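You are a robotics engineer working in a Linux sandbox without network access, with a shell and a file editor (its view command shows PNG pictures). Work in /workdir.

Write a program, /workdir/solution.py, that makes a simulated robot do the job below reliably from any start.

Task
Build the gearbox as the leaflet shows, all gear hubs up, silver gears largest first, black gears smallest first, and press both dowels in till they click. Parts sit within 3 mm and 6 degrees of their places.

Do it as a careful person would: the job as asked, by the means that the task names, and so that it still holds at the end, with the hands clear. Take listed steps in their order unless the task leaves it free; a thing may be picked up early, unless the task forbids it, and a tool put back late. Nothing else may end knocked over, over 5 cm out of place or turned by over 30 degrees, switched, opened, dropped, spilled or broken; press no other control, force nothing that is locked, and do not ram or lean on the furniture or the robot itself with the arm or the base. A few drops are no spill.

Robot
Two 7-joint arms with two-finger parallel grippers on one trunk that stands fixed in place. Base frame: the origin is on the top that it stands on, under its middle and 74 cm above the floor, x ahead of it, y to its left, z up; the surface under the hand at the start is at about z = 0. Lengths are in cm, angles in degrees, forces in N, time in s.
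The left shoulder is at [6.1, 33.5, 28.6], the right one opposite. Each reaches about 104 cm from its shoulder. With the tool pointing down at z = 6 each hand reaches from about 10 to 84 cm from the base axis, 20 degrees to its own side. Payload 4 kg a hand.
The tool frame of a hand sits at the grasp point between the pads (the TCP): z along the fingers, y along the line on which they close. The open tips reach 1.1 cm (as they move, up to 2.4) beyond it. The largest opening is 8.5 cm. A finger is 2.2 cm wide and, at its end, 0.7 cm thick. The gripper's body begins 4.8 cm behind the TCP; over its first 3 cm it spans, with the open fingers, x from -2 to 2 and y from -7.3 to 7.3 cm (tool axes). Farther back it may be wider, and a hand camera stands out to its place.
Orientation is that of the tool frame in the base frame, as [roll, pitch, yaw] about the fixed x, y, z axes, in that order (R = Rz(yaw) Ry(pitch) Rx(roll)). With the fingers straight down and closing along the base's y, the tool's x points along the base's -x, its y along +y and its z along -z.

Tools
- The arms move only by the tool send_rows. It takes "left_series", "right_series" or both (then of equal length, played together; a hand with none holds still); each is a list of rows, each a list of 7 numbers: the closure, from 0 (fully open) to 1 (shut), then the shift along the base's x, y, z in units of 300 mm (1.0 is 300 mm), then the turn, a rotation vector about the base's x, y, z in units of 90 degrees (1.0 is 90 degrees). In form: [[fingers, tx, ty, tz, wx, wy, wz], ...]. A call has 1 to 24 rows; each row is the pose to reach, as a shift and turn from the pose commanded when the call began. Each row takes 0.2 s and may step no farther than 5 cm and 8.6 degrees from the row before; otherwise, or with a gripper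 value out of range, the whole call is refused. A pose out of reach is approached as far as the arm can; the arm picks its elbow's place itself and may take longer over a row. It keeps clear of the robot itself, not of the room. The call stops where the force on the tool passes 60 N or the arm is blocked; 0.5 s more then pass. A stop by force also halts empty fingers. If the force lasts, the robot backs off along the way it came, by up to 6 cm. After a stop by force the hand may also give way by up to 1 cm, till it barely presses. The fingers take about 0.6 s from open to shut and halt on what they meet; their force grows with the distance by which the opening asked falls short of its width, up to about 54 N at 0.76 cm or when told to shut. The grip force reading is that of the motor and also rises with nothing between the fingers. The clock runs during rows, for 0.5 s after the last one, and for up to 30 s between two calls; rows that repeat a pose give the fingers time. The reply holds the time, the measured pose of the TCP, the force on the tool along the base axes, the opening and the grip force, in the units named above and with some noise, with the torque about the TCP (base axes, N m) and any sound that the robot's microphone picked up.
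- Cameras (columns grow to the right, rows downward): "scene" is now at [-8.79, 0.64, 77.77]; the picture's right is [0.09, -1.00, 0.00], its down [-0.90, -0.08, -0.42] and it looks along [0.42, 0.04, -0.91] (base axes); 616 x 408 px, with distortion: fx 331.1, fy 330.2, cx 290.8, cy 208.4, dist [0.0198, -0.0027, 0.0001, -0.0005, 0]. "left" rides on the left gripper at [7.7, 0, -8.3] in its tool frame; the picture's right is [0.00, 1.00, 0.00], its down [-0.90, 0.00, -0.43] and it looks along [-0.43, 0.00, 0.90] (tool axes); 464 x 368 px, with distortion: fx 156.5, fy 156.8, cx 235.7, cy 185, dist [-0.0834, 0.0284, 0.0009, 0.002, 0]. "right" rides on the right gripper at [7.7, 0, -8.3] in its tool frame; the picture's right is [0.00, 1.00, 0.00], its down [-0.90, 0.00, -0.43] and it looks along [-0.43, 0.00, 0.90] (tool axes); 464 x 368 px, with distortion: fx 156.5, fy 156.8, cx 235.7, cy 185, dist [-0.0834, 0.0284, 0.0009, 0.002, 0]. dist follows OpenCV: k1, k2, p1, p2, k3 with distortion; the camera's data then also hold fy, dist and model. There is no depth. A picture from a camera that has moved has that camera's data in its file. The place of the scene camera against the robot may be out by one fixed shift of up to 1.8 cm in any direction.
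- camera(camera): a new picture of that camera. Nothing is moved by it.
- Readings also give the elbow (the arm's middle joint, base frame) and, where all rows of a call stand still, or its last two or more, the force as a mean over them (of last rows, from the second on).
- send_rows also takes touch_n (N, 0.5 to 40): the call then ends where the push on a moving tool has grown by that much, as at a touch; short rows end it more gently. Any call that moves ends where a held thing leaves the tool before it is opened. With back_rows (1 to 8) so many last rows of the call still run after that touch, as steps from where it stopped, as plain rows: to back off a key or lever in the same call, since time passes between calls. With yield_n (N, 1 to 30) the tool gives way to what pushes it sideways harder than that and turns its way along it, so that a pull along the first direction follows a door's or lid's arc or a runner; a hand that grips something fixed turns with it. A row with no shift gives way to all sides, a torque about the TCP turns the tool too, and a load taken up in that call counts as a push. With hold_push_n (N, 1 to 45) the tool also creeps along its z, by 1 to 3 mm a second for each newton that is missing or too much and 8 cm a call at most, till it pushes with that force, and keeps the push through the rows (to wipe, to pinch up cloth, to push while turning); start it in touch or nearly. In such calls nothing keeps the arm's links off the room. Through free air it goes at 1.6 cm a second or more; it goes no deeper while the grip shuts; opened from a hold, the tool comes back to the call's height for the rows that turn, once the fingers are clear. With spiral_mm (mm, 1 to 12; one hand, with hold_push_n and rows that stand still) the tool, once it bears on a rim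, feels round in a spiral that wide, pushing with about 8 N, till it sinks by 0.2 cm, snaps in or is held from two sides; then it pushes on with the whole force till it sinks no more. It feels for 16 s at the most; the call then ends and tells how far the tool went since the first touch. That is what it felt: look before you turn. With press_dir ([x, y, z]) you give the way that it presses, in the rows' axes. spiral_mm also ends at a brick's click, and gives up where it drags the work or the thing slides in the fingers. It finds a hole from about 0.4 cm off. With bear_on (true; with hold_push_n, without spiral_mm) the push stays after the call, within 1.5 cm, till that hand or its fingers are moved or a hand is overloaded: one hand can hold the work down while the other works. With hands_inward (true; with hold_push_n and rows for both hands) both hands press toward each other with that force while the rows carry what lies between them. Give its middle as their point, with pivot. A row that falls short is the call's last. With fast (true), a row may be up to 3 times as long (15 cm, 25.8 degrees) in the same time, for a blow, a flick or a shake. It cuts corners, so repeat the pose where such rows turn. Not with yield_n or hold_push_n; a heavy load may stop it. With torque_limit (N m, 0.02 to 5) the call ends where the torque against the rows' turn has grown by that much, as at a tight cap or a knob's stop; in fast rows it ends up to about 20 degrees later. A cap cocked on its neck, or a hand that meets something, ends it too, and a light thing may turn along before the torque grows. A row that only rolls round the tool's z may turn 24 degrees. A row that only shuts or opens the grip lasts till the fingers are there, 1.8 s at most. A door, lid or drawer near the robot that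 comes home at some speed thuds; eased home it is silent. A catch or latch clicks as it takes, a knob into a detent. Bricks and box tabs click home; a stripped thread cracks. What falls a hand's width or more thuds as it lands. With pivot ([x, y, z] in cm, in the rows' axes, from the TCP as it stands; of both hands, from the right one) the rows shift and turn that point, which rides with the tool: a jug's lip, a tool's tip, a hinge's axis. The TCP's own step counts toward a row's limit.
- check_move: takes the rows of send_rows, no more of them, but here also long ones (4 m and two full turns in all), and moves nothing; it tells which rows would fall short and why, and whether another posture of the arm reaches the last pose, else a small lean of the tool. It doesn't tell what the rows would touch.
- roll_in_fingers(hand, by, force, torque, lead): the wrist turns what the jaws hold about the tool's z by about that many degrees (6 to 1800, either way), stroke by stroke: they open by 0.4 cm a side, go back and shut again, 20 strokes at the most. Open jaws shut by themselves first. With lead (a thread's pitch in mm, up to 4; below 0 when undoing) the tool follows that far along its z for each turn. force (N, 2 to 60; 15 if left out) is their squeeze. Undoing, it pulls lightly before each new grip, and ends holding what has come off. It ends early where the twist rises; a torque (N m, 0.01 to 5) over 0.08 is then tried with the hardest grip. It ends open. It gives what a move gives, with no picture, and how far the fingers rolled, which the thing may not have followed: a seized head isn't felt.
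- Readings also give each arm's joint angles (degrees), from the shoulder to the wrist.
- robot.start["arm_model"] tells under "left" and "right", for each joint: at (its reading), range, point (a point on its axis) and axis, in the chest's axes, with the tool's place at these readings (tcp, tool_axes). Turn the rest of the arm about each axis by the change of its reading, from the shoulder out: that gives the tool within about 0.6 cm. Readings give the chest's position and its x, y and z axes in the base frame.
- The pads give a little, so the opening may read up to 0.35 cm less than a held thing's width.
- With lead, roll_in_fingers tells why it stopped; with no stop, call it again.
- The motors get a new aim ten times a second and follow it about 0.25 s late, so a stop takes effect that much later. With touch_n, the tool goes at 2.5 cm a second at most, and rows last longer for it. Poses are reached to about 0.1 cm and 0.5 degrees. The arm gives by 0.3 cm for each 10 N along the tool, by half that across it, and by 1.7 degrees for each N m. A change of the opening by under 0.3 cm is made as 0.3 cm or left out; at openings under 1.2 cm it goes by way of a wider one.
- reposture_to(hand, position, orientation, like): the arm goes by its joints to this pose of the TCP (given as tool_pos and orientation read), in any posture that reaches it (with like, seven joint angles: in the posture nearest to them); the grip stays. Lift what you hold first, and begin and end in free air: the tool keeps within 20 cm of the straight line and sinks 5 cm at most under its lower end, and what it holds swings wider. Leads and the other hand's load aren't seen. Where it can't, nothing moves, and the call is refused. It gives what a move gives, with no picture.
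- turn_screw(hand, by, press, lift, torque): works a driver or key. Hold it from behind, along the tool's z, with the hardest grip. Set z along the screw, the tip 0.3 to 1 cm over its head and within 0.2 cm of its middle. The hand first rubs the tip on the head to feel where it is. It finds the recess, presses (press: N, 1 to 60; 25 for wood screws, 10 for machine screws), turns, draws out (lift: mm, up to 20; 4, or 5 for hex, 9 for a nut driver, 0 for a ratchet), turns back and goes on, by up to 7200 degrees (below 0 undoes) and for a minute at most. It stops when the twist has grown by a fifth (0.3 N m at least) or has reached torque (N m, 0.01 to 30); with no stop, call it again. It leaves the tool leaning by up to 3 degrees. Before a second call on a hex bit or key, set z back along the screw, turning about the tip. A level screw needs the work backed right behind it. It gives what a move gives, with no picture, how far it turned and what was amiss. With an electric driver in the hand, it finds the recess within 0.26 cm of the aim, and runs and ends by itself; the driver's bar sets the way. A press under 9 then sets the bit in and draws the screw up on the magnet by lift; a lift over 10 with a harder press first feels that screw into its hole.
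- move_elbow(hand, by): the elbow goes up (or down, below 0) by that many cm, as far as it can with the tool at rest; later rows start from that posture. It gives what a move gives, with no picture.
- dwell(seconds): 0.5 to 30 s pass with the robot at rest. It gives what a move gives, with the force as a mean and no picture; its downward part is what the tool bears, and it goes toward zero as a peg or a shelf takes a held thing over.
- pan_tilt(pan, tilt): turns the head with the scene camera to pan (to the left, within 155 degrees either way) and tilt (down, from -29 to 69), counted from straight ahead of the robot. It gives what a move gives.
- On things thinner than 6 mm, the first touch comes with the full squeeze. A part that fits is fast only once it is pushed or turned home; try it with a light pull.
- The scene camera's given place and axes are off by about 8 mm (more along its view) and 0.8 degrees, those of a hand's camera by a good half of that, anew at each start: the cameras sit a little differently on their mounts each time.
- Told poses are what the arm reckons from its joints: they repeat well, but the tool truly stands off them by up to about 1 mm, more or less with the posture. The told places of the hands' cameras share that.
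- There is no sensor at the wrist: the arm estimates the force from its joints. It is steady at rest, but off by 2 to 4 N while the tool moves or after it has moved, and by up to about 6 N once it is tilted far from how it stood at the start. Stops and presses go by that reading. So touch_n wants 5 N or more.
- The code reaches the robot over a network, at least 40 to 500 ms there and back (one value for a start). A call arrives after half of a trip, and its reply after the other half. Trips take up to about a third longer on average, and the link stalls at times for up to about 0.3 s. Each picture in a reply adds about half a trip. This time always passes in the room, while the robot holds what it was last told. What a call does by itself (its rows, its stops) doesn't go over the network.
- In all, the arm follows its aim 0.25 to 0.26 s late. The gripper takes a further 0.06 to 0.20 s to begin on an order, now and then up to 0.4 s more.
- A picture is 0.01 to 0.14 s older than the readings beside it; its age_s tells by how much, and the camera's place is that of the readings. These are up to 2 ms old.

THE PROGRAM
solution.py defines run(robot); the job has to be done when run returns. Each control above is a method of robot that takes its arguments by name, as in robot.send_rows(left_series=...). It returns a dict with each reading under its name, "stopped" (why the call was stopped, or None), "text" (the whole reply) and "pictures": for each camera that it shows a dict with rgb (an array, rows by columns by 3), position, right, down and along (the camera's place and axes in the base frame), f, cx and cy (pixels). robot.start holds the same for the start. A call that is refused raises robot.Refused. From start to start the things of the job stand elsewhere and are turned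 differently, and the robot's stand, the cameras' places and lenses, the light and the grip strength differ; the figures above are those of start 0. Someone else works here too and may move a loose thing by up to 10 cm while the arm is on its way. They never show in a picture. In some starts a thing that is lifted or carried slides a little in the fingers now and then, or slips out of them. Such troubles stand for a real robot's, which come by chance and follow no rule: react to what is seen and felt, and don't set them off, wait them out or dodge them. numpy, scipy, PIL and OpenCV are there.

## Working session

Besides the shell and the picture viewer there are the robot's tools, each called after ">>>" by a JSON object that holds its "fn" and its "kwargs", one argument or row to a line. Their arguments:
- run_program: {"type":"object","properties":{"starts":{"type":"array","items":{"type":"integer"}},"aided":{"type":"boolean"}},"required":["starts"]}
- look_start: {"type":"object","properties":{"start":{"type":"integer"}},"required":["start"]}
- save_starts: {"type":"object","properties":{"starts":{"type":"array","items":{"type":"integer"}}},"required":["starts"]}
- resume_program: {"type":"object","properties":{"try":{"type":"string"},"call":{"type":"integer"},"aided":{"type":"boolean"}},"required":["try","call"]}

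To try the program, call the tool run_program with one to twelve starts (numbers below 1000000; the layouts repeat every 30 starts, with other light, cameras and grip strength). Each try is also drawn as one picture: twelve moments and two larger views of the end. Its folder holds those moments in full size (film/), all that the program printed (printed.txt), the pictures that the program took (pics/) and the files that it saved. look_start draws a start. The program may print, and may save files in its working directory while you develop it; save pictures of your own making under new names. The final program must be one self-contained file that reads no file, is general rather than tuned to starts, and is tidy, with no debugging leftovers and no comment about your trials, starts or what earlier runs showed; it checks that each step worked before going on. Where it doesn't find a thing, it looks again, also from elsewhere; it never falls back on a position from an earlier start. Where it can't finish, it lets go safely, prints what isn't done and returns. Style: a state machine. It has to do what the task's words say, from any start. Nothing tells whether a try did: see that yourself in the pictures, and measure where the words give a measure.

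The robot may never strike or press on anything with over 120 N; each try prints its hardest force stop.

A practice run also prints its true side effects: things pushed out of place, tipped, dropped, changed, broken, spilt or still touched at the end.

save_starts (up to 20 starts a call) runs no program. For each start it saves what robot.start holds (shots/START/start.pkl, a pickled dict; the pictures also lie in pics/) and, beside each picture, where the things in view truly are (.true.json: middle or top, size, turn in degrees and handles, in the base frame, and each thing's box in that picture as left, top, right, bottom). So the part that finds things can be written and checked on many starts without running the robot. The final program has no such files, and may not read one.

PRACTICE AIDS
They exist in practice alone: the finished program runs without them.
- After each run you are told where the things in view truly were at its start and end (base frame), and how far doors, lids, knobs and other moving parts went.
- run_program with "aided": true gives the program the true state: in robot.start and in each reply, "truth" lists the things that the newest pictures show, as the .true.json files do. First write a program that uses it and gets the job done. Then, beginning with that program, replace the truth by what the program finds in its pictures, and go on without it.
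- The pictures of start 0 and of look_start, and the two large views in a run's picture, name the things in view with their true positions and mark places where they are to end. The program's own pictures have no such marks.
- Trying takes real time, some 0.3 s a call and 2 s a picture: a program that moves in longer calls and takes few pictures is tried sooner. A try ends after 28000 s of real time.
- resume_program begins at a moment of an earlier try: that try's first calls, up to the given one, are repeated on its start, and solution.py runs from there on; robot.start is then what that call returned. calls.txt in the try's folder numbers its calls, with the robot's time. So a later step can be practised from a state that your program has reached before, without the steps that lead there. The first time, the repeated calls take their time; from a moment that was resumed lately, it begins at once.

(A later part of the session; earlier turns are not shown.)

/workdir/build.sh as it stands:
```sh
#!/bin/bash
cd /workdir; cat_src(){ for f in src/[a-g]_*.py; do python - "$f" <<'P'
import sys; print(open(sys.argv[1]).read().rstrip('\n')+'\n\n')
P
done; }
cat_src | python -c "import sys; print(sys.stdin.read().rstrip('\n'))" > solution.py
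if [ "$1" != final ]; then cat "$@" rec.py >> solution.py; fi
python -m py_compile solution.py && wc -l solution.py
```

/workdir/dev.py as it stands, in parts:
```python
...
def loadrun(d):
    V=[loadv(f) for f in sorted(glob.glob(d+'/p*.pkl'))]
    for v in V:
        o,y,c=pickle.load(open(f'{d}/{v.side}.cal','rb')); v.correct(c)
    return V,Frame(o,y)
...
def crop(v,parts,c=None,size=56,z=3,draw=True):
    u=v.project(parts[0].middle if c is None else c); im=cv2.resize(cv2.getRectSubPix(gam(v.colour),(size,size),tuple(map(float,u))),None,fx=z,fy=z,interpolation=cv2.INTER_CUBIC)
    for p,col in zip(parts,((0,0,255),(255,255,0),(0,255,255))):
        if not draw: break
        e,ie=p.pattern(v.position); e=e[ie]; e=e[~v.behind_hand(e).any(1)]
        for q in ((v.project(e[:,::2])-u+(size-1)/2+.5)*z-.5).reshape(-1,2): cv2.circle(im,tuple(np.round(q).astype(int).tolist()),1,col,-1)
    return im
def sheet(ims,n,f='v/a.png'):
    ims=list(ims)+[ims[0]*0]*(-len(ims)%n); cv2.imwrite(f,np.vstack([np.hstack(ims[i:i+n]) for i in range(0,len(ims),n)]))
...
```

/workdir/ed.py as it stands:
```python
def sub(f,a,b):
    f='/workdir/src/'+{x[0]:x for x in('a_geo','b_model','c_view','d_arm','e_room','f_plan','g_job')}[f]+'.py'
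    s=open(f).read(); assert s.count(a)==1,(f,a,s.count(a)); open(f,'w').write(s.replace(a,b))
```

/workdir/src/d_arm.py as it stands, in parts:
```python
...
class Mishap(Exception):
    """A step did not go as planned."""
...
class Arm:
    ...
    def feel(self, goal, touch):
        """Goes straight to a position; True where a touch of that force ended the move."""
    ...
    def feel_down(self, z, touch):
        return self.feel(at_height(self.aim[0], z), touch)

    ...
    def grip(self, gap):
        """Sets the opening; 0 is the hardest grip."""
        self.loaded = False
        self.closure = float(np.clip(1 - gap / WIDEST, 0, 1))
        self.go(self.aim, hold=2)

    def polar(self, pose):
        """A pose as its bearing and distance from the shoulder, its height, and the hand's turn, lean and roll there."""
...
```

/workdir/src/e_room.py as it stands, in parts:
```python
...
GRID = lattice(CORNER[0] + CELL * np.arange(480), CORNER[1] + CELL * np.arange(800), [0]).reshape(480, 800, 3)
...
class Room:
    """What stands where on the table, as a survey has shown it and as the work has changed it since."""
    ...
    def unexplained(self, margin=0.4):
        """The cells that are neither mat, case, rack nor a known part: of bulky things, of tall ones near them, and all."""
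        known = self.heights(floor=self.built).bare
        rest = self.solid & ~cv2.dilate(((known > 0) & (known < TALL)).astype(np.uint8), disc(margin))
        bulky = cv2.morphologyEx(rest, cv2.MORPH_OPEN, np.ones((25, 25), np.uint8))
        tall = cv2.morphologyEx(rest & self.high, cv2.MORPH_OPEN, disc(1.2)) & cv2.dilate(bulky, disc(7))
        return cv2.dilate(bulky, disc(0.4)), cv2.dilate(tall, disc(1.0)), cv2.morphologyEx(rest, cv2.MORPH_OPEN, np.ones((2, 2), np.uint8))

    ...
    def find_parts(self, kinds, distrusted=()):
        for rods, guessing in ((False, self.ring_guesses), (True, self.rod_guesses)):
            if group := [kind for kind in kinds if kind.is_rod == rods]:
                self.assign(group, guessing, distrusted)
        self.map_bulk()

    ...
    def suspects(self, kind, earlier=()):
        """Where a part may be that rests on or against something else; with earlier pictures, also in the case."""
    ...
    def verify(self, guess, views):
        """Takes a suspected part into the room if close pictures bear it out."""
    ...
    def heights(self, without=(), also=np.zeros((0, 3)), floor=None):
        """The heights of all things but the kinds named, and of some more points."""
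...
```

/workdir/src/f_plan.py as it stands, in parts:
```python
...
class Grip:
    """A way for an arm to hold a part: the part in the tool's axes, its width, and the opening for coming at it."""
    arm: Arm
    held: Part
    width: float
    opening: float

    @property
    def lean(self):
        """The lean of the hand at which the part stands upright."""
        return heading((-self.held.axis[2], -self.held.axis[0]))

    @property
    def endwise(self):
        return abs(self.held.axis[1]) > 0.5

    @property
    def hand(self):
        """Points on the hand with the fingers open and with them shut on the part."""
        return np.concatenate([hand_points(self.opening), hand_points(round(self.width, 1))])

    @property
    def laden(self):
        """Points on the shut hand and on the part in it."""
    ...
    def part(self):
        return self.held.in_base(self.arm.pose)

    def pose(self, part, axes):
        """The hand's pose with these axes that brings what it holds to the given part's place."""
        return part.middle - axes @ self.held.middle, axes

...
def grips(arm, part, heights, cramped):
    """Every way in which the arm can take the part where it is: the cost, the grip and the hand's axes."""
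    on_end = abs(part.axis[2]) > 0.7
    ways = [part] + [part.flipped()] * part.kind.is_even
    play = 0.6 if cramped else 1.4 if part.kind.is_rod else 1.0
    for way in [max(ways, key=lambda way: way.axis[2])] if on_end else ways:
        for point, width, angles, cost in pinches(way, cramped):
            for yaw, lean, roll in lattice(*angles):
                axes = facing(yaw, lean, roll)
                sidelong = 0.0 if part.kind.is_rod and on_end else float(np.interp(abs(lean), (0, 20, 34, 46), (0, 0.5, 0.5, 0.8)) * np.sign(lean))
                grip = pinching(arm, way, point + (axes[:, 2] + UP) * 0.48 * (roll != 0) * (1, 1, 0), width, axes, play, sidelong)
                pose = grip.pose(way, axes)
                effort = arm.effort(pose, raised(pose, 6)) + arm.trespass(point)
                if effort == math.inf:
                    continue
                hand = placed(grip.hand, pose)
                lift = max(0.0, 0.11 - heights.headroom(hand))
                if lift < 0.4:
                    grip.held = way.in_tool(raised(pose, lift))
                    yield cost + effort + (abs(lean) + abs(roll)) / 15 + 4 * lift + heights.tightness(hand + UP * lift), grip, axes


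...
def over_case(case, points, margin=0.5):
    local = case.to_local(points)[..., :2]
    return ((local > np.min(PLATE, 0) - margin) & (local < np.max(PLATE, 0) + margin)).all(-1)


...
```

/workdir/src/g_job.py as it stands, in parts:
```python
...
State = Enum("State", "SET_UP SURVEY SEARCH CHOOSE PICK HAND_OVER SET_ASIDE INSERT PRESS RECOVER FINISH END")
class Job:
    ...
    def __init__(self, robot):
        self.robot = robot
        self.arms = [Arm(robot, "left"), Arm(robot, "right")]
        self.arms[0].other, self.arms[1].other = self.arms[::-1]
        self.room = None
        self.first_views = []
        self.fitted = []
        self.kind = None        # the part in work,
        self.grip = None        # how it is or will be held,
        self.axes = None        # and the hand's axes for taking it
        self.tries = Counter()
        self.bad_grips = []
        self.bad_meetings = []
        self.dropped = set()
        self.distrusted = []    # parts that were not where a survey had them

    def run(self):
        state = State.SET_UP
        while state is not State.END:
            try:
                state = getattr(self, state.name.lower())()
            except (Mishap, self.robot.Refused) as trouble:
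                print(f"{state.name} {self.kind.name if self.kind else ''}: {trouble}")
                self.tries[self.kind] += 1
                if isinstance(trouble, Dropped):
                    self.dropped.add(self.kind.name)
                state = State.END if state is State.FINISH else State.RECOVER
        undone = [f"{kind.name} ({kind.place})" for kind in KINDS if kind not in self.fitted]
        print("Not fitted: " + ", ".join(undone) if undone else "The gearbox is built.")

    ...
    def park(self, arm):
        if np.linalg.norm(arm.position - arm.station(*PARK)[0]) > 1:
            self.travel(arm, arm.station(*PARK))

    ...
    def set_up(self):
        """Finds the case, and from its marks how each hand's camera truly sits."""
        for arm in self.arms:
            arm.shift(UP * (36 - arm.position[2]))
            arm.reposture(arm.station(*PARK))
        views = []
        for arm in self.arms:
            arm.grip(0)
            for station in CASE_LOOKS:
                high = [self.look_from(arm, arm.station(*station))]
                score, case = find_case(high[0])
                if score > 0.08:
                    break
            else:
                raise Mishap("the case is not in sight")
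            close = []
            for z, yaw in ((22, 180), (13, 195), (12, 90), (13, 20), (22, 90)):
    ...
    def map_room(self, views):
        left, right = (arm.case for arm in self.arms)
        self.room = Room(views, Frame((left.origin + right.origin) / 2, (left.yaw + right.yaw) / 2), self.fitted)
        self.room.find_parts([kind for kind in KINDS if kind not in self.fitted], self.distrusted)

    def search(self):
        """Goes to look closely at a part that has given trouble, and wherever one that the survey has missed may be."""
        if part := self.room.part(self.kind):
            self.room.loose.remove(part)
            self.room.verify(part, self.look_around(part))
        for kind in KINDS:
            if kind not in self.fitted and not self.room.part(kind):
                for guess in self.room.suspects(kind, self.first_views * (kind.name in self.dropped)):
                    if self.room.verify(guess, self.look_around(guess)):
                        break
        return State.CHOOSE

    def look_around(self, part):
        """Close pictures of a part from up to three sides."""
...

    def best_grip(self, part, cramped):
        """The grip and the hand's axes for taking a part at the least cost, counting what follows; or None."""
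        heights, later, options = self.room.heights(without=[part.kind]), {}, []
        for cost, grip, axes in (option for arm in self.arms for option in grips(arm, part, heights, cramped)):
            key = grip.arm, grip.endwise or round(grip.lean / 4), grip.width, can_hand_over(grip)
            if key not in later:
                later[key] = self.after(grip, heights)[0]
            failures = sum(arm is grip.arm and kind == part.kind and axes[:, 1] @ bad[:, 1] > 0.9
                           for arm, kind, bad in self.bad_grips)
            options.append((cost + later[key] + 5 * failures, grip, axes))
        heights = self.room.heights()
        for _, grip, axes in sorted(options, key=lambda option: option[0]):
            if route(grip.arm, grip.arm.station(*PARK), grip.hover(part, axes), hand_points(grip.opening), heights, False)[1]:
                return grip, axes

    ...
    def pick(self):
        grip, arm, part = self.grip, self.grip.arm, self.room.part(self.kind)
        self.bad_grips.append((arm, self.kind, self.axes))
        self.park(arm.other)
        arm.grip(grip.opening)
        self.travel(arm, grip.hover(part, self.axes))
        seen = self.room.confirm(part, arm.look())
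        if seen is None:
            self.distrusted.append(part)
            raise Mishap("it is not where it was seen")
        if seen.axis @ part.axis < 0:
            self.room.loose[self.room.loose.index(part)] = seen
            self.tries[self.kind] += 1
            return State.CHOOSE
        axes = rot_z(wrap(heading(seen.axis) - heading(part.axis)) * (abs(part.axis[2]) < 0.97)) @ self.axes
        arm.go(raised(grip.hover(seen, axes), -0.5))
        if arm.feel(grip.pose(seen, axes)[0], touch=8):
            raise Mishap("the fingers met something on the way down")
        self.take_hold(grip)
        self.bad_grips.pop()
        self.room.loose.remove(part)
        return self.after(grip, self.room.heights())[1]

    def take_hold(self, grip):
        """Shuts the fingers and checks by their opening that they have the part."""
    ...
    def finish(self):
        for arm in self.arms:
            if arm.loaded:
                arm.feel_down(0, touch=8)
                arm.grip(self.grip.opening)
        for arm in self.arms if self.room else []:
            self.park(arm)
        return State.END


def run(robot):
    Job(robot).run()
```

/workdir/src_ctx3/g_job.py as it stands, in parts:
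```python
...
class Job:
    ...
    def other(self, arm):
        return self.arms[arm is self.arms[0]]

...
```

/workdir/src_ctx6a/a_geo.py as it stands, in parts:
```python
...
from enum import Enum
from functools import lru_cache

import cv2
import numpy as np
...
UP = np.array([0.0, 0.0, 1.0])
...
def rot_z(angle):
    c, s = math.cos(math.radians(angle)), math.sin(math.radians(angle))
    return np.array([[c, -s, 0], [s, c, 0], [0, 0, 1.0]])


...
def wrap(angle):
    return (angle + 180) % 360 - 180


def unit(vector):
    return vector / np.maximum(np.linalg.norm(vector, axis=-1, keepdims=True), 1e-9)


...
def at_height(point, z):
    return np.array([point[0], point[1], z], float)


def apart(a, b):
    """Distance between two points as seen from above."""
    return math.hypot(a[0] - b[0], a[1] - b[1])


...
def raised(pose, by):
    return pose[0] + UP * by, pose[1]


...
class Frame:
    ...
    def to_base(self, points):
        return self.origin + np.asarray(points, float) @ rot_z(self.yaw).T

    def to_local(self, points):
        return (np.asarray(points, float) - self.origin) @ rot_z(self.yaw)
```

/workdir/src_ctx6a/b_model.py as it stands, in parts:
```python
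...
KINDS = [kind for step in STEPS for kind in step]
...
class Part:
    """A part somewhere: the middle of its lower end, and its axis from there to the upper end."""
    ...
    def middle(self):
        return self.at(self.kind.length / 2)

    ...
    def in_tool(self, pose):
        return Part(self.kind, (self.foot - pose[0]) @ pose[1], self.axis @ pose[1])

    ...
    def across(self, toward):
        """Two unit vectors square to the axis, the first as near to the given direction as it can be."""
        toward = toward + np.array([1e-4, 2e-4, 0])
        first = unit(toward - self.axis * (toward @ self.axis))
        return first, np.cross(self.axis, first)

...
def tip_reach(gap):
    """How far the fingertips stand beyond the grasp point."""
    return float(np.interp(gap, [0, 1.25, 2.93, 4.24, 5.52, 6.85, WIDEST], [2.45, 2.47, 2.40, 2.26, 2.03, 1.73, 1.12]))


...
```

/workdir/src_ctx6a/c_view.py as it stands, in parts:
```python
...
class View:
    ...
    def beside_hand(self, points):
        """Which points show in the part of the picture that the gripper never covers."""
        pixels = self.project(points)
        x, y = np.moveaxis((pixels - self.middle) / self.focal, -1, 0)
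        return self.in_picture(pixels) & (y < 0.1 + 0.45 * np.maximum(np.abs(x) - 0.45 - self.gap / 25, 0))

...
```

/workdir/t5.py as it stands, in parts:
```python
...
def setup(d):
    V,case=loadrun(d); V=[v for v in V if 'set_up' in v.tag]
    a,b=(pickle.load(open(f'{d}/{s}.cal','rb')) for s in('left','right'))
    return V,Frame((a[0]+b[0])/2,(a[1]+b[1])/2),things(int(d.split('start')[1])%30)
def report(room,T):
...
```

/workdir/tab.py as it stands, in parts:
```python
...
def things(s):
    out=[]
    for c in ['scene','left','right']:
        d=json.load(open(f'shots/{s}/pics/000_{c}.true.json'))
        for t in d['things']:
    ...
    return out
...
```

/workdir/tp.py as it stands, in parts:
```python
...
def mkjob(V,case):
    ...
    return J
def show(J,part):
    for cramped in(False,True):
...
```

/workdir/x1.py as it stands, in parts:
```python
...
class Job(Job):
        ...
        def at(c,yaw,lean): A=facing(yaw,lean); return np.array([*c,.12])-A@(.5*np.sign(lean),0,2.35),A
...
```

```bash
cd /workdir && cat dev.py; cat t5.py; cat tp.py; cat tab.py; cat mv.sh; ls runs | tail -12; ls runs/030_start130 | head -30
```

```text
import glob,pickle,time,sys,os
exec(''.join(open(f).read() for f in sorted(glob.glob('/workdir/src/[a-g]_*.py'))))
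np.set_printoptions(precision=2,suppress=True,linewidth=200)
from tab import things
def loadv(f):
    r=pickle.load(open(f,'rb')); h=list(r['pictures'])[0]; S=r['state']
    pose=np.array(S[h+'_tool_pos']),Rotation.from_euler('xyz',S[h+'_orientation'],degrees=True).as_matrix(); v=View(r['pictures'][h],pose,S[h+'_finger_gap'],np.zeros(6)); v.side=h; v.tag=r.get('tag'); v.truth=r.get('truth'); v.file=f; v.state=S
    v.pose=np.array(S[h+'_tool_pos']),Rotation.from_euler('xyz',S[h+'_orientation'],degrees=True).as_matrix()
    return v
def gam(im,g=.7): return np.ascontiguousarray((255*np.clip(im,0,1)**g).astype(np.uint8)[...,::-1])
def loadrun(d):
    V=[loadv(f) for f in sorted(glob.glob(d+'/p*.pkl'))]
    for v in V:
        o,y,c=pickle.load(open(f'{d}/{v.side}.cal','rb')); v.correct(c)
    return V,Frame(o,y)
def alltruth(V):
    T=[]
    for v in V:
        for t in v.truth or []:
            if not any(o['name']==t['name'] and apart(o['centre'],t['centre'])<.3 for o in T) and any(k.name==t['name'] for k in KINDS): T.append(t)
    return T
def crop(v,parts,c=None,size=56,z=3,draw=True):
    u=v.project(parts[0].middle if c is None else c); im=cv2.resize(cv2.getRectSubPix(gam(v.colour),(size,size),tuple(map(float,u))),None,fx=z,fy=z,interpolation=cv2.INTER_CUBIC)
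    for p,col in zip(parts,((0,0,255),(255,255,0),(0,255,255))):
        if not draw: break
        e,ie=p.pattern(v.position); e=e[ie]; e=e[~v.behind_hand(e).any(1)]
        for q in ((v.project(e[:,::2])-u+(size-1)/2+.5)*z-.5).reshape(-1,2): cv2.circle(im,tuple(np.round(q).astype(int).tolist()),1,col,-1)
    return im
def sheet(ims,n,f='v/a.png'):
    ims=list(ims)+[ims[0]*0]*(-len(ims)%n); cv2.imwrite(f,np.vstack([np.hstack(ims[i:i+n]) for i in range(0,len(ims),n)]))
def recal(d):
    V,case=loadrun(d)
    for side in('left','right'):
        W=[v for v in V if v.side==side and 'set_up' in v.tag]; o,y,c=pickle.load(open(f'{d}/{side}.cal','rb')); fr=Frame(o,y)
        for v in W: v.correct(c)
        for _ in range(2): fr,c,miss=calibrate(W,fr,c)
        pickle.dump((fr.origin,fr.yaw,c),open(f'{d}/{side}.cal','wb')); print(d[-7:],side,fr.origin[:2],'%.2f'%fr.yaw,c,'miss %.2f'%miss)
from dev import *
def setup(d):
    V,case=loadrun(d); V=[v for v in V if 'set_up' in v.tag]
    a,b=(pickle.load(open(f'{d}/{s}.cal','rb')) for s in('left','right'))
    return V,Frame((a[0]+b[0])/2,(a[1]+b[1])/2),things(int(d.split('start')[1])%30)
def report(room,T):
    out=[]; left=list(room.loose)
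    for t in T:
        if not any(k.name==t['name'] for k in KINDS): continue
        p=min((p for p in left if p.kind.name==t['name']),key=lambda p:np.linalg.norm(p.middle-t['centre']),default=None)
        if p and np.linalg.norm(p.middle-t['centre'])<.6:
            left.remove(p)
            if p.kind.form=='gear' and p.axis[2]<0: out.append('FLIPPED '+t['name'])
        else: out.append('MISS %s %s'%(t['name'],t['centre']))
    return out+['FALSE %s %s'%(p.kind.name,p.middle) for p in left]
if __name__=='__main__':
  for d in sys.argv[1:]:
    V,case,T=setup(d); t0=time.time(); room=Room(V,case,[]); room.find_parts(KINDS); t1=time.time()
    print(d[-7:],'%.0fs'%(t1-t0),report(room,T),flush=True)
from t5 import *
class FR:
    class Refused(Exception): pass
def mkjob(V,case):
    R=FR(); R.start=dict(V[-1].state); J=Job(R); J.room=Room(V,case,J.fitted)
    for a in J.arms: a.case=case; a.aim=a.pose=a.station(*PARK); a.position,a.axes=a.pose
    return J
def show(J,part):
    for cramped in(False,True):
        t0=time.time(); plan=J.best_grip(part,cramped)
        if plan:
            g,ax=plan; h=J.room.heights(without=[part.kind]); po=g.arm.polar(g.pose(part,ax))
            return print('   cramped' if cramped else '   ',g.arm.side,'w',g.width,'yaw %.0f lean %.0f roll %.0f'%(wrap(po[3]+po[0]-180),po[4],po[5]),'held',g.held.middle,'tight %.1f'%h.tightness(placed(g.hand,g.pose(part,ax))),J.after(g,h),'%.0fs'%(time.time()-t0))
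    print('    NONE')
if __name__=='__main__':
  k=KINDS[15]
  for d,c,ax in (('027_start96',(28.87,-11.92,1.75),(.98,.08,-.2)),('027_start113',(29.81,-6.2,1.42),(.99,.13,0)),('027_start118',(33,-22.25,1.42),(1,-.06,0)),('027_start119',(34.83,-11.85,1.42),(1,.07,0)),('021_start64',(45,-33,.6),None),('021_start70',(42,-5,.6),None)):
    V,case,T=setup('runs/'+d); J=mkjob(V,case); J.room.find_parts(KINDS)
    if ax is None: p=min(J.room.loose,key=lambda p:apart(p.middle,c)); p=replace(p,kind=k)
    else: ax=unit(np.array(ax,float)); p=Part(k,np.array(c)-ax*1.2,ax)
    J.room.loose=[p]; J.fitted+=KINDS[:15]; print(d,p.middle); show(J,p)
import json,pickle,collections
def things(s):
    out=[]
    for c in ['scene','left','right']:
        d=json.load(open(f'shots/{s}/pics/000_{c}.true.json'))
        for t in d['things']:
            if not any(o['name']==t['name'] and o['centre']==t['centre'] for o in out): out.append(t)
    return out
if __name__=='__main__':
    by=collections.defaultdict(list)
    for s in range(30):
        T=things(s)
        print(s,len(T),end=' | ')
        for t in T: by[t['name']].append((s,t))
    print()
    for n,l in by.items():
        print(n, set(tuple(t['size']) for s,t in l), set(k for s,t in l for k in t))
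        print('   ',' '.join(f"{s}:({t['centre'][0]:.0f},{t['centre'][1]:.0f}{'' if t['tilt']==0 else ',T%d'%t['tilt']})" for s,t in l))
#!/bin/bash
# mv.sh dir from to
awk -v a=$2 -v b=$3 '$1>=a && $1<=b' $1/moves.txt | sed -E "s/ send//; s/\[[a-z]+ [a-z ]+\]//; s/ j \[[^]]*\]//; s/'touch_n': /t/; s/, /,/g; s/  +/ /g" | cut -c1-${4:-210}
027_start96
028_start115
028_start96
028_start98
029_start124
029_start143
029_start148
030_start126
030_start130
030_start143
030_start148
031_start130
calls.txt
film
film.png
left.cal
moves.txt
p001.pkl
p002.pkl
p003.pkl
p004.pkl
p005.pkl
p006.pkl
p007.pkl
p008.pkl
p009.pkl
p010.pkl
p011.pkl
p012.pkl
p013.pkl
p014.pkl
p015.pkl
p016.pkl
p017.pkl
p018.pkl
p019.pkl
p020.pkl
p021.pkl
p022.pkl
p023.pkl
p024.pkl
p025.pkl
```

```bash
cd /workdir && cat > u1.py <<'E'
from tp import *
V,case,T=setup('runs/030_start130'); J=mkjob(V,case); J.room.find_parts(KINDS); print(report(J.room,T))
h=J.room.heights().bare
im=np.clip(h/6,0,1)**.5*255
im=cv2.applyColorMap(im.astype(np.uint8),cv2.COLORMAP_VIRIDIS)[::-1,::-1]
cv2.imwrite('v/a.png',cv2.resize(im,None,fx=1.5,fy=1.5,interpolation=cv2.INTER_NEAREST))
k=KINDS[5]; J.fitted+=KINDS[:5]; J.room.loose=[p for p in J.room.loose if p.kind not in J.fitted]
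p=J.room.part(k); print(p.middle); show(J,p)
E
python u1.py
```

```text
[]
[  0.95 -25.64   0.5 ]
    NONE
```

View /workdir/v/a.png

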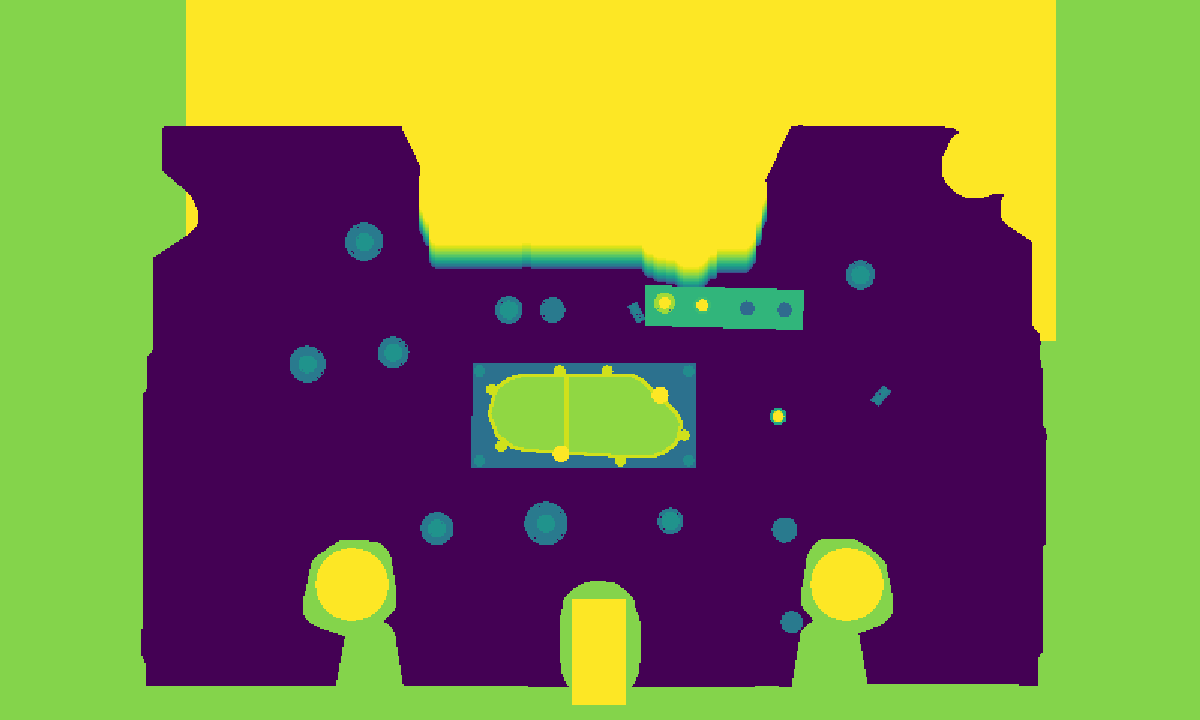

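```bash
cd /workdir && cat > u2.py <<'E'
from tp import *
V,case=loadrun('runs/030_start130')
c=np.array([1,-25.6,.5])
W=sorted([v for v in V if v.beside_hand(c)],key=lambda v:np.linalg.norm(v.position-c))
print([(v.file[-8:],v.tag,v.position.round()) for v in W[:8]])
sheet([cv2.resize(gam(v.colour),None,fx=1.3,fy=1.3) for v in W[:1]+W[3:6]],2)
E
python u2.py; cat runs/031_start130/printed.txt | head -60
```

```text
[('p040.pkl', 'insert.has_slid', array([ 21., -11.,  25.])), ('p099.pkl', 'survey.tour.look_from', array([13.,  3., 28.])), ('p063.pkl', 'survey.tour.look_from', array([13.,  3., 28.])), ('p135.pkl', 'survey.tour.look_from', array([13.,  3., 28.])), ('p117.pkl', 'survey.tour.look_from', array([13.,  3., 28.])), ('p081.pkl', 'survey.tour.look_from', array([13.,  3., 28.])), ('p022.pkl', 'set_up.tour.look_from', array([13.,  3., 28.])), ('p054.pkl', 'survey.tour.look_from', array([13.,  3., 28.]))]
{'stopped': None, 'text': 'every row is in reach', 'every row is in reach': ''}
('R ratchet', 300, 34) 18 0.97 every row is in reach
('R ratchet', 285, 34) 18 0.98 every row is in reach
('R ratchet', 270, 40) 18 0.91 every row is in reach
('R ratchet', 255, 46) 18 0.90 every row is in reach
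('R ratchet', 240, 46) 17 0.96 right hand would fall short: row 16, 17 (row 16: the arm would meet the robot's body; short by 0.4 cm and 1.0 degrees; another posture of the arm reac
('right', 'gear', 300, 0) 19 0.75 every row is in reach
('left', 'gear', 76, 24) 16 0.69 left hand would fall short: row 14, 15, 16 (row 14: the arm would meet the robot's body; short by 1.0 cm and 2.0 degrees; no clear posture reaches the
('left', 'gear', 110, 24) 16 0.71 left hand would fall short: row 16 (row 16: the arm would meet the robot's body; short by 2.4 cm and 0.0 degrees; no clear posture reaches the last po
('left', 'gear', 135, 34) 16 0.67 left hand would fall short: row 15, 16 (row 15: the arm would meet the robot's body; short by 1.2 cm and 2.0 degrees; no clear posture reaches the las
('pole', 12, 5) 14 0.89 every row is in reach
('pole', 8, 5) 15 0.90 every row is in reach
('pole', 4, 5) 15 0.90 right hand would fall short: row 15 (row 15: the arm would meet the robot's body; short by 9.0 cm and 0.0 degrees; no clear posture reaches the last p
('pole', 12, 25) 14 0.55 every row is in reach
('pole', 8, 25) 15 0.60 every row is in reach
('pole', 4, 25) 15 0.65 every row is in reach
time 19.1 calls 19 pics 0 cpu 0
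```

View /workdir/v/a.png

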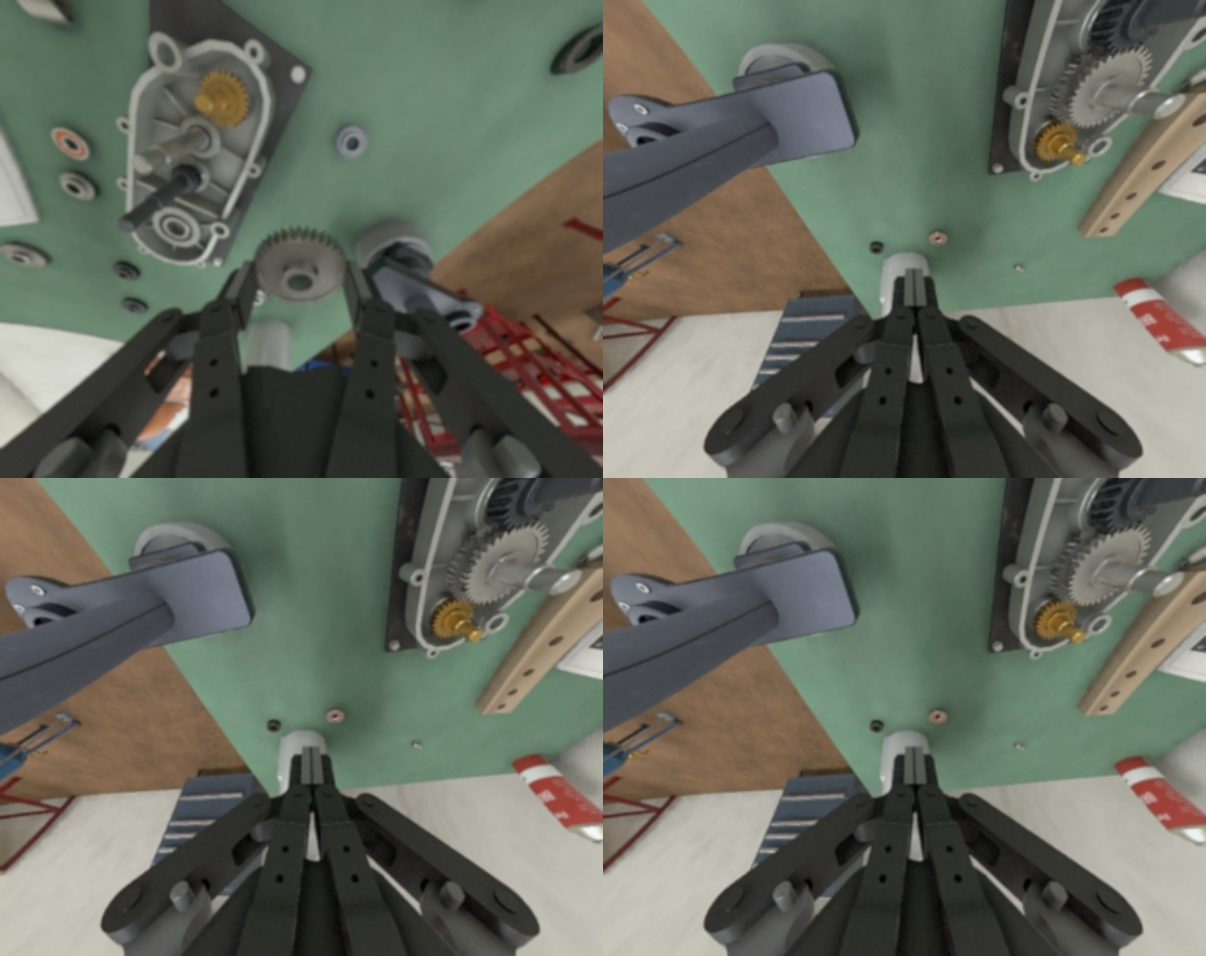

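```bash
cd /workdir && cat ed.py && python - <<'E'
from ed import sub
sub('e','''        bulky, local = np.any(self.unexplained()[:2], 0), self.case.to_local(GRID)
''','''        behind_arms = (GRID[..., 0] < 14) & (np.abs(GRID[..., 1]) > 15)
        bulky, local = np.any(self.unexplained()[:2], 0) & ~behind_arms, self.case.to_local(GRID)
''')
E
python u1.py; cat > u3.py <<'E'
from tp import *
ims=[]
for d,c in (('027_start118',(33,-22.25,1.42)),('027_start119',(34.83,-11.85,1.42)),('027_start113',(29.81,-6.2,1.42))):
    V,case=loadrun('runs/'+d); c=np.array(c)
    W=sorted([v for v in V if v.beside_hand(c)],key=lambda v:np.linalg.norm(v.position-c))
    print(d,case.to_local(c),[(v.file[-8:],v.position.round()) for v in W[:3]])
    ims+=[crop(v,[],c,size=110,z=3,draw=False) for v in W[:4]]
sheet(ims,4)
E
python u3.py; python - <<'E'
from tab import things
for s in range(30):
    T=things(s)
    print(s,[(tuple(round(x,1) for x in t['centre']),t['tilt']) for t in T if t['name']=='hollow dowel' and (t['centre'][2]>0.7 or t['tilt']<80)])
E
```

```text
def sub(f,a,b):
    f='/workdir/src/'+{x[0]:x for x in('a_geo','b_model','c_view','d_arm','e_room','f_plan','g_job')}[f]+'.py'
    s=open(f).read(); assert s.count(a)==1,(f,a,s.count(a)); open(f,'w').write(s.replace(a,b))
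[]
[  0.95 -25.64   0.5 ]
    right w 2.8 yaw -30 lean 34 roll 0 held [ 0.47 -0.    2.36] tight 0.0 (np.float64(3.004122290694542), <State.INSERT: 8>) 0s
027_start118 [-0.45 -9.41  1.42] [('p004.pkl', array([ 34., -14.,  20.])), ('p005.pkl', array([ 29., -12.,  21.])), ('p018.pkl', array([ 37., -10.,  21.]))]
027_start119 [ 1.3  -9.08  1.42] [('p004.pkl', array([34., -3., 21.])), ('p018.pkl', array([37., -1., 21.])), ('p005.pkl', array([31., -1., 22.]))]
027_start113 [ 1.31 -8.39  1.42] [('p004.pkl', array([29.,  1., 20.])), ('p005.pkl', array([25.,  4., 21.])), ('p018.pkl', array([32.,  4., 22.]))]
0 []
1 []
2 []
3 []
4 []
5 []
6 [((28.9, -11.9, 1.7), 110)]
7 []
8 []
9 []
10 []
11 []
12 []
13 []
14 []
15 [((24.0, -28.0, 1.6), 90)]
16 []
17 []
18 []
19 []
20 []
21 []
22 []
23 [((29.8, -6.2, 1.4), 90)]
24 []
25 [((12.6, -20.5, 1.6), 90)]
26 []
27 []
28 [((33.0, -22.2, 1.4), 90)]
29 [((34.8, -11.9, 1.4), 90)]
```

View /workdir/v/a.png

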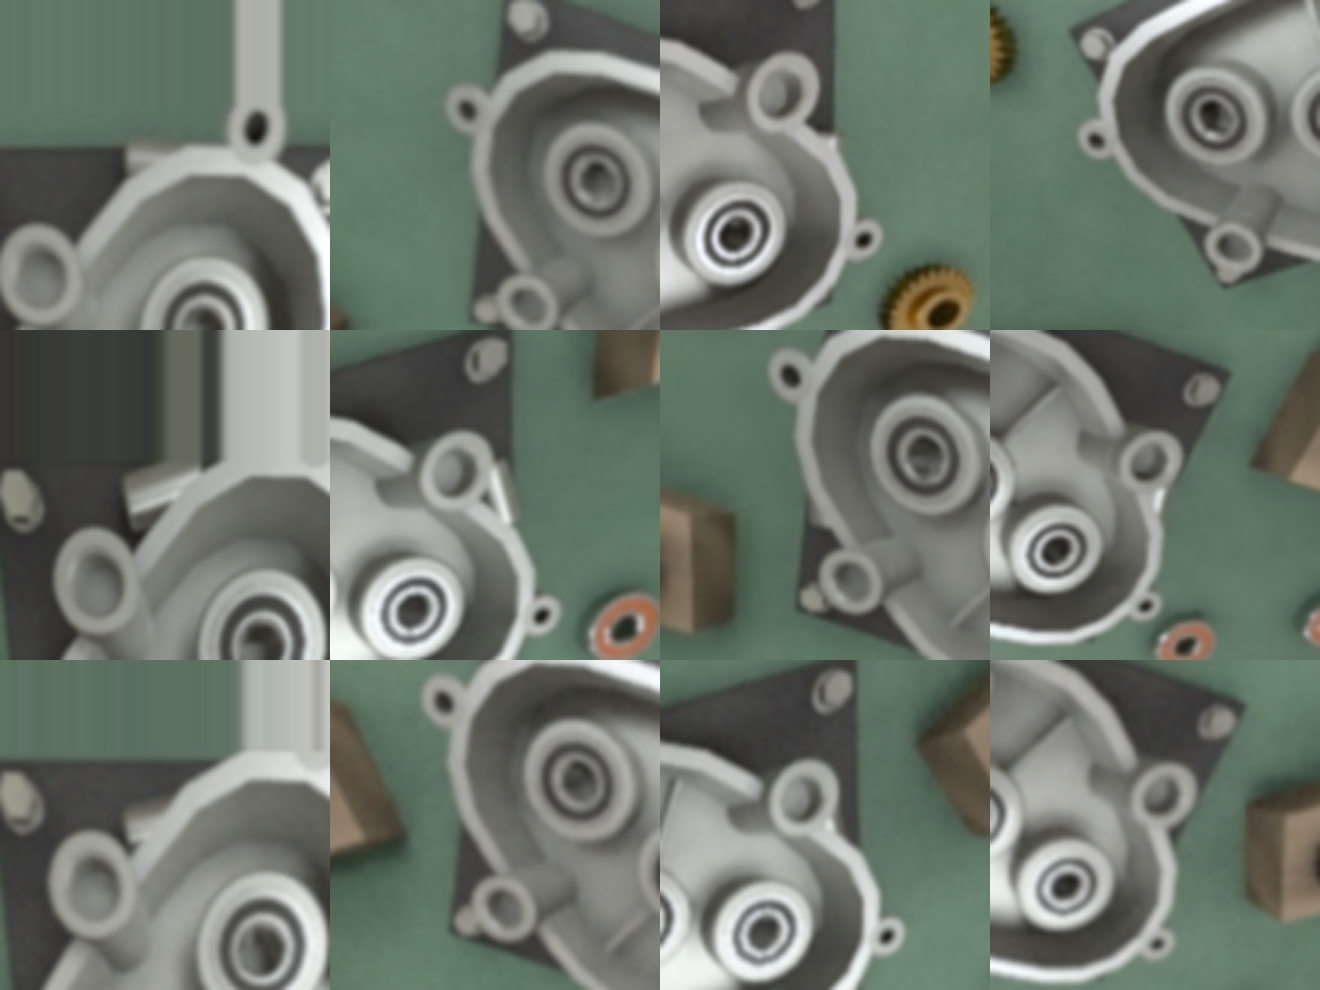

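```bash
cd /workdir && cat > u4.py <<'E'
from tp import *
k=KINDS[15]
def cover(g):
    # share of the dowel's end ring (or side line) that the pads cover
    h=g.held; tip=tip_reach(g.width)
    if g.endwise:
        a,b=h.across(UP); P=h.middle+np.array([.55*(np.cos(t)*a+np.sin(t)*b) for t in np.linspace(0,2*np.pi,36,endpoint=False)])
    else: P=np.array([h.at(t) for t in np.linspace(0,2.4,25)])
    return ((np.abs(P[:,0])<1.1)&(P[:,2]<tip)).mean(), tip-h.middle[2]
for d,c,ax in (('027_start96',(28.87,-11.92,1.75),(.98,.08,-.2)),('027_start113',(29.81,-6.2,1.42),(.99,.13,0)),('027_start118',(33,-22.25,1.42),(1,-.06,0)),('027_start119',(34.83,-11.85,1.42),(1,.07,0))):
    V,case,T=setup('runs/'+d); J=mkjob(V,case); J.room.find_parts(KINDS)
    ax=unit(np.array(ax,float)); p=Part(k,np.array(c)-ax*1.2,ax)
    J.room.loose=[p]; J.fitted+=KINDS[:15]; print(d,case.to_local(p.middle))
    h=J.room.heights(without=[k])
    O=sorted([o for a in J.arms for o in grips(a,p,h,True)],key=lambda o:o[0]); print('  ',len(O))
    seen=set()
    for cost,g,ax in O:
        po=g.arm.polar(g.pose(p,ax)); key=(g.endwise,round(abs(po[4])),round(abs(po[5])),round(g.width,1),round(abs(g.held.middle[0]),1))
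        if key in seen: continue
        seen.add(key)
        if len(seen)<9: print('   %.1f'%cost,g.arm.side,'end' if g.endwise else 'side','w %.2f'%g.width,'yaw %.0f lean %.0f roll %.0f'%(wrap(po[3]+po[0]-180),po[4],po[5]),'held',g.held.middle,'cover %.2f depth %.2f'%cover(g))
E
python - <<'E'
from ed import sub
sub('f','''(0, 6, -6) if aside else leans''','''(0, 6, -6, 12, -12, 20, -20)''')
E
python u4.py
```

```text
027_start96 [-4.62 -9.11  1.75]
   12
   4.8 left side w 1.20 yaw -175 lean 0 roll -10 held [1.13 0.08 2.43] cover 0.48 depth 0.04
   4.9 left side w 1.20 yaw -175 lean 0 roll 0 held [ 1.13 -0.    2.31] cover 0.48 depth 0.16
   5.9 right side w 1.20 yaw -175 lean 12 roll -10 held [1.52 0.1  2.3 ] cover 0.32 depth 0.16
   6.5 left side w 1.20 yaw -175 lean 0 roll -20 held [1.13 0.2  2.53] cover 0.36 depth -0.06
   7.3 left side w 1.20 yaw 5 lean 40 roll 0 held [-0.13  0.    3.29] cover 0.08 depth -0.82
   7.5 left side w 1.20 yaw 5 lean 46 roll 0 held [0.06 0.   3.32] cover 0.08 depth -0.85
027_start113 [ 1.31 -8.39  1.42]
   2
   10.1 left end w 2.60 yaw 109 lean 6 roll 0 held [-0.61 -0.    2.37] cover 0.44 depth 0.04
027_start118 [-0.48 -9.42  1.42]
   1
   10.5 left end w 2.68 yaw 111 lean 6 roll 0 held [-0.61 -0.    2.37] cover 0.47 depth 0.04
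027_start119 [ 1.3  -9.07  1.42]
   34
   7.6 right end w 2.68 yaw 118 lean 12 roll 0 held [-0.14  0.    2.28] cover 0.58 depth 0.13
   7.7 right end w 2.68 yaw 118 lean 20 roll 0 held [0.06 0.   2.38] cover 0.53 depth 0.03
   8.0 left end w 2.60 yaw 106 lean 12 roll 0 held [-0.48  0.    2.36] cover 0.53 depth 0.05
   8.0 right end w 2.68 yaw -62 lean -12 roll 0 held [0.48 0.   2.36] cover 0.53 depth 0.05
   8.0 left end w 2.68 yaw 118 lean 6 roll 0 held [-0.63 -0.    2.21] cover 0.53 depth 0.20
   8.2 left end w 2.60 yaw 106 lean 6 roll 0 held [-0.63  0.    2.21] cover 0.50 depth 0.20
   8.3 right end w 2.60 yaw 106 lean 20 roll 0 held [-0.26  0.    2.51] cover 0.47 depth -0.09
   8.3 right end w 2.68 yaw 118 lean 20 roll 0 held [-0.26 -0.    2.5 ] cover 0.47 depth -0.09
```

```bash
cd /workdir && cat > u5.py <<'E'
from tp import *
k=KINDS[15]
V,case,T=setup('runs/027_start113'); J=mkjob(V,case); J.room.find_parts(KINDS); J.room.loose=[]; J.fitted+=KINDS[:15]
h=J.room.heights(without=[k])
for y in (-8.4,-8.9,-9.4,-9.8,-10.8,-11.3,-12):
    row=[]
    for x in (-0.5,0.5,1.3,2,2.7,3.4,4):
        c=case.to_base((x,y,1.45 if y>-10.1 else .6)); ax=rot_z(case.yaw+3)[:,0]; p=Part(k,c-ax*1.2,ax)
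        for cr in(False,True):
            O=sorted([o for a in J.arms for o in grips(a,p,h,cr)],key=lambda o:o[0])
            if O: g=O[0][1]; row.append('%s%s%4.1f/%5.2f'%('c' if cr else ' ','E' if g.endwise else 'S',O[0][0],tip_reach(g.width)-g.held.middle[2])); break
        else: row.append('     -      ')
    print(y,' | '.join(row))
E
python u5.py
```

```text
-8.4      -       |      -       | cE10.2/ 0.08 | cE 9.3/ 0.12 |      -       | cE 7.4/ 0.19 | cE 7.7/ 0.33
-8.9      -       | cE 9.7/ 0.08 | cE 7.6/ 0.16 | cE 7.4/ 0.11 | cE 8.2/ 0.17 | cS 7.9/ 0.09 | cS 6.5/ 0.09
-9.4 cE 9.4/ 0.08 | cE 7.4/ 0.16 | cE 6.4/ 0.24 | cE 5.9/ 0.24 | cS 5.7/-0.65 | cS 6.6/ 0.09 | cS 5.6/ 0.09
-9.8 cE 7.9/ 0.19 | cE 6.6/ 0.27 | cS 5.2/ 0.32 |  E 5.3/ 0.27 | cS 4.8/ 0.32 | cS 4.7/ 0.32 | cS 5.0/ 0.49
-10.8 cE 8.0/ 0.45 |      -       |      -       |      -       |      -       | cE 8.3/ 0.45 |      -      
-11.3 cE 6.2/ 0.45 |      -       |      -       |      -       |      -       | cE 6.9/ 0.45 | cE 7.9/ 0.20
-12 cE 6.5/ 0.20 |      -       |      -       |      -       |      -       | cE 4.8/ 0.45 | cE 6.0/ 0.45
```

```bash
cd /workdir && python - <<'E'
from ed import sub
sub('f','''    """A way for an arm to hold a part: the part in the tool's axes, its width, and the opening for coming at it."""
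    arm: Arm
    held: Part
    width: float
    opening: float
''','''    """A way for an arm to hold a part: the part in the tool's axes, its width, and the opening for coming at it."""
    arm: Arm
    held: Part
    width: float
    opening: float
    shallow: float = 0.0    # how much deeper the fingers should go if nothing is felt in their way
''')
sub('f','''    @property
    def hand(self):
''','''    @property
    def bites(self):
        """Whether the pads reach past enough of a rod's axis."""
        x, _, z = self.held.at(np.arange(0, self.held.kind.length, 0.1)[:, None]).T
        return not self.held.kind.is_rod or ((np.abs(x) < 1.1) & (z < tip_reach(self.width))).sum() > 6

    @property
    def hand(self):
''')
sub('f','''                if lift < 0.4:
                    grip.held = way.in_tool(raised(pose, lift))
                    yield''','''                grip.held = way.in_tool(raised(pose, min(lift, 1)))
                if lift < 0.4 and grip.bites:
                    grip.shallow = lift * (cramped and part.kind.form == "dowel")
                    yield''')
sub('g','''        if arm.feel(grip.pose(seen, axes)[0], touch=8):
            raise Mishap("the fingers met something on the way down")
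        self.take_hold(grip)
        self.bad_grips.pop()
''','''        goal = grip.pose(seen, axes)[0]
        if arm.feel(goal - UP * grip.shallow, touch=8) and arm.position[2] > goal[2] + 0.1 * bool(grip.shallow):
            raise Mishap("the fingers met something on the way down")
        if grip.shallow:
            grip.held = seen.in_tool((at_height(goal, arm.position[2]), axes))
        self.take_hold(grip)
        self.bad_grips.pop()
''')
sub('g','''        self.bad_grips.append((arm, self.kind, self.axes))''','''        self.bad_grips.append((arm, part, self.axes))''')
sub('g','''            failures = sum(arm is grip.arm and kind == part.kind and axes[:, 1] @ bad[:, 1] > 0.9
                           for arm, kind, bad in self.bad_grips)''','''            failures = sum(arm is grip.arm and axes[:, 1] @ bad[:, 1] > 0.9 for arm, _, bad in self.failures_at(part))''')
sub('g','''    def best_grip(self, part, cramped):''','''    def failures_at(self, part):
        """The grips that have failed on such a part at about this place."""
        return [(arm, tried, axes) for arm, tried, axes in self.bad_grips
                if tried.kind.name == part.kind.name and apart(tried.middle, part.middle) < 1.5]

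    def best_grip(self, part, cramped):''')
sub('g','''        self.room = Room(views''','''        self.last_seen = self.room.loose if self.room else []
        self.room = Room(views''')
sub('g','''        self.first_views = []
''','''        self.first_views = []
        self.last_seen = []     # the loose parts as they were before the latest survey
''')
sub('g','''                for guess in self.room.suspects(kind, self.first_views * (kind.name in self.dropped)):
                    if self.room.verify(guess, self.look_around(guess)):
                        break
        return State.CHOOSE
''','''                for guess in self.guesses(kind):
                    if self.room.verify(guess, self.look_around(guess)):
                        break
        self.dropped &= {kind.name for kind in KINDS if kind not in self.fitted and not self.room.part(kind)}
        return State.CHOOSE

    def guesses(self, kind):
        """Where a missing part may be; places at which it could not be taken come last."""
        earlier = [replace(part, kind=kind) for part in self.last_seen if part.kind.name == kind.name
                   and all(np.linalg.norm(part.middle - other.middle) > 0.8 for other in self.room.loose)]
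        doubtful = []
        for guess in chain(earlier, self.room.suspects(kind, self.first_views * (kind.name in self.dropped))):
            if len(self.failures_at(guess)) < 2:
                yield guess
            else:
                doubtful.append(guess)
        yield from doubtful
''')
sub('a','''from functools import lru_cache
''','''from functools import lru_cache
from itertools import chain
''')
sub('g','''                if isinstance(trouble, Dropped):
''','''                if isinstance(trouble, Dropped) and over_case(self.room.case, self.grip.arm.position, margin=6):
''')
sub('g','''        self.dropped = set()
''','''        self.dropped = set()    # the names of parts that may have fallen into the case
''')
sub('g','''        for arm in self.arms:
            if arm.loaded:
                arm.feel_down(0, touch=8)
                arm.grip(self.grip.opening)
        for arm in self.arms if self.room else []:
            self.park(arm)
''','''        for arm in self.arms if self.room else []:
            with suppress(Mishap):
                if arm.loaded:
                    arm.feel_down(0, touch=8)
                    arm.grip(self.grip.opening)
                self.park(arm)
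''')
E
python u4.py; ./build.sh
```

```text
027_start96 [-4.62 -9.11  1.75]
   9
   4.8 left side w 1.20 yaw -175 lean 0 roll -10 held [1.13 0.08 2.43] cover 0.48 depth 0.04
   4.9 left side w 1.20 yaw -175 lean 0 roll 0 held [ 1.13 -0.    2.31] cover 0.48 depth 0.16
   5.9 right side w 1.20 yaw -175 lean 12 roll -10 held [1.52 0.1  2.3 ] cover 0.32 depth 0.16
   6.5 left side w 1.20 yaw -175 lean 0 roll -20 held [1.13 0.2  2.53] cover 0.36 depth -0.06
027_start113 [ 1.31 -8.39  1.42]
   2
   10.1 left end w 2.60 yaw 109 lean 6 roll 0 held [-0.61 -0.    2.37] cover 0.44 depth 0.04
027_start118 [-0.48 -9.42  1.42]
   1
   10.5 left end w 2.68 yaw 111 lean 6 roll 0 held [-0.61 -0.    2.37] cover 0.47 depth 0.04
027_start119 [ 1.3  -9.07  1.42]
   28
   7.6 right end w 2.68 yaw 118 lean 12 roll 0 held [-0.14  0.    2.28] cover 0.58 depth 0.13
   7.7 right end w 2.68 yaw 118 lean 20 roll 0 held [0.06 0.   2.38] cover 0.53 depth 0.03
   8.0 left end w 2.60 yaw 106 lean 12 roll 0 held [-0.48  0.    2.36] cover 0.53 depth 0.05
   8.0 right end w 2.68 yaw -62 lean -12 roll 0 held [0.48 0.   2.36] cover 0.53 depth 0.05
   8.0 left end w 2.68 yaw 118 lean 6 roll 0 held [-0.63 -0.    2.21] cover 0.53 depth 0.20
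   8.2 left end w 2.60 yaw 106 lean 6 roll 0 held [-0.63  0.    2.21] cover 0.50 depth 0.20
   8.4 left end w 2.60 yaw 106 lean 6 roll 0 held [-0.26  0.    2.33] cover 0.53 depth 0.08
   8.9 left end w 2.68 yaw 118 lean 6 roll 0 held [-0.28  0.    2.17] cover 0.64 depth 0.24
1866 solution.py
```

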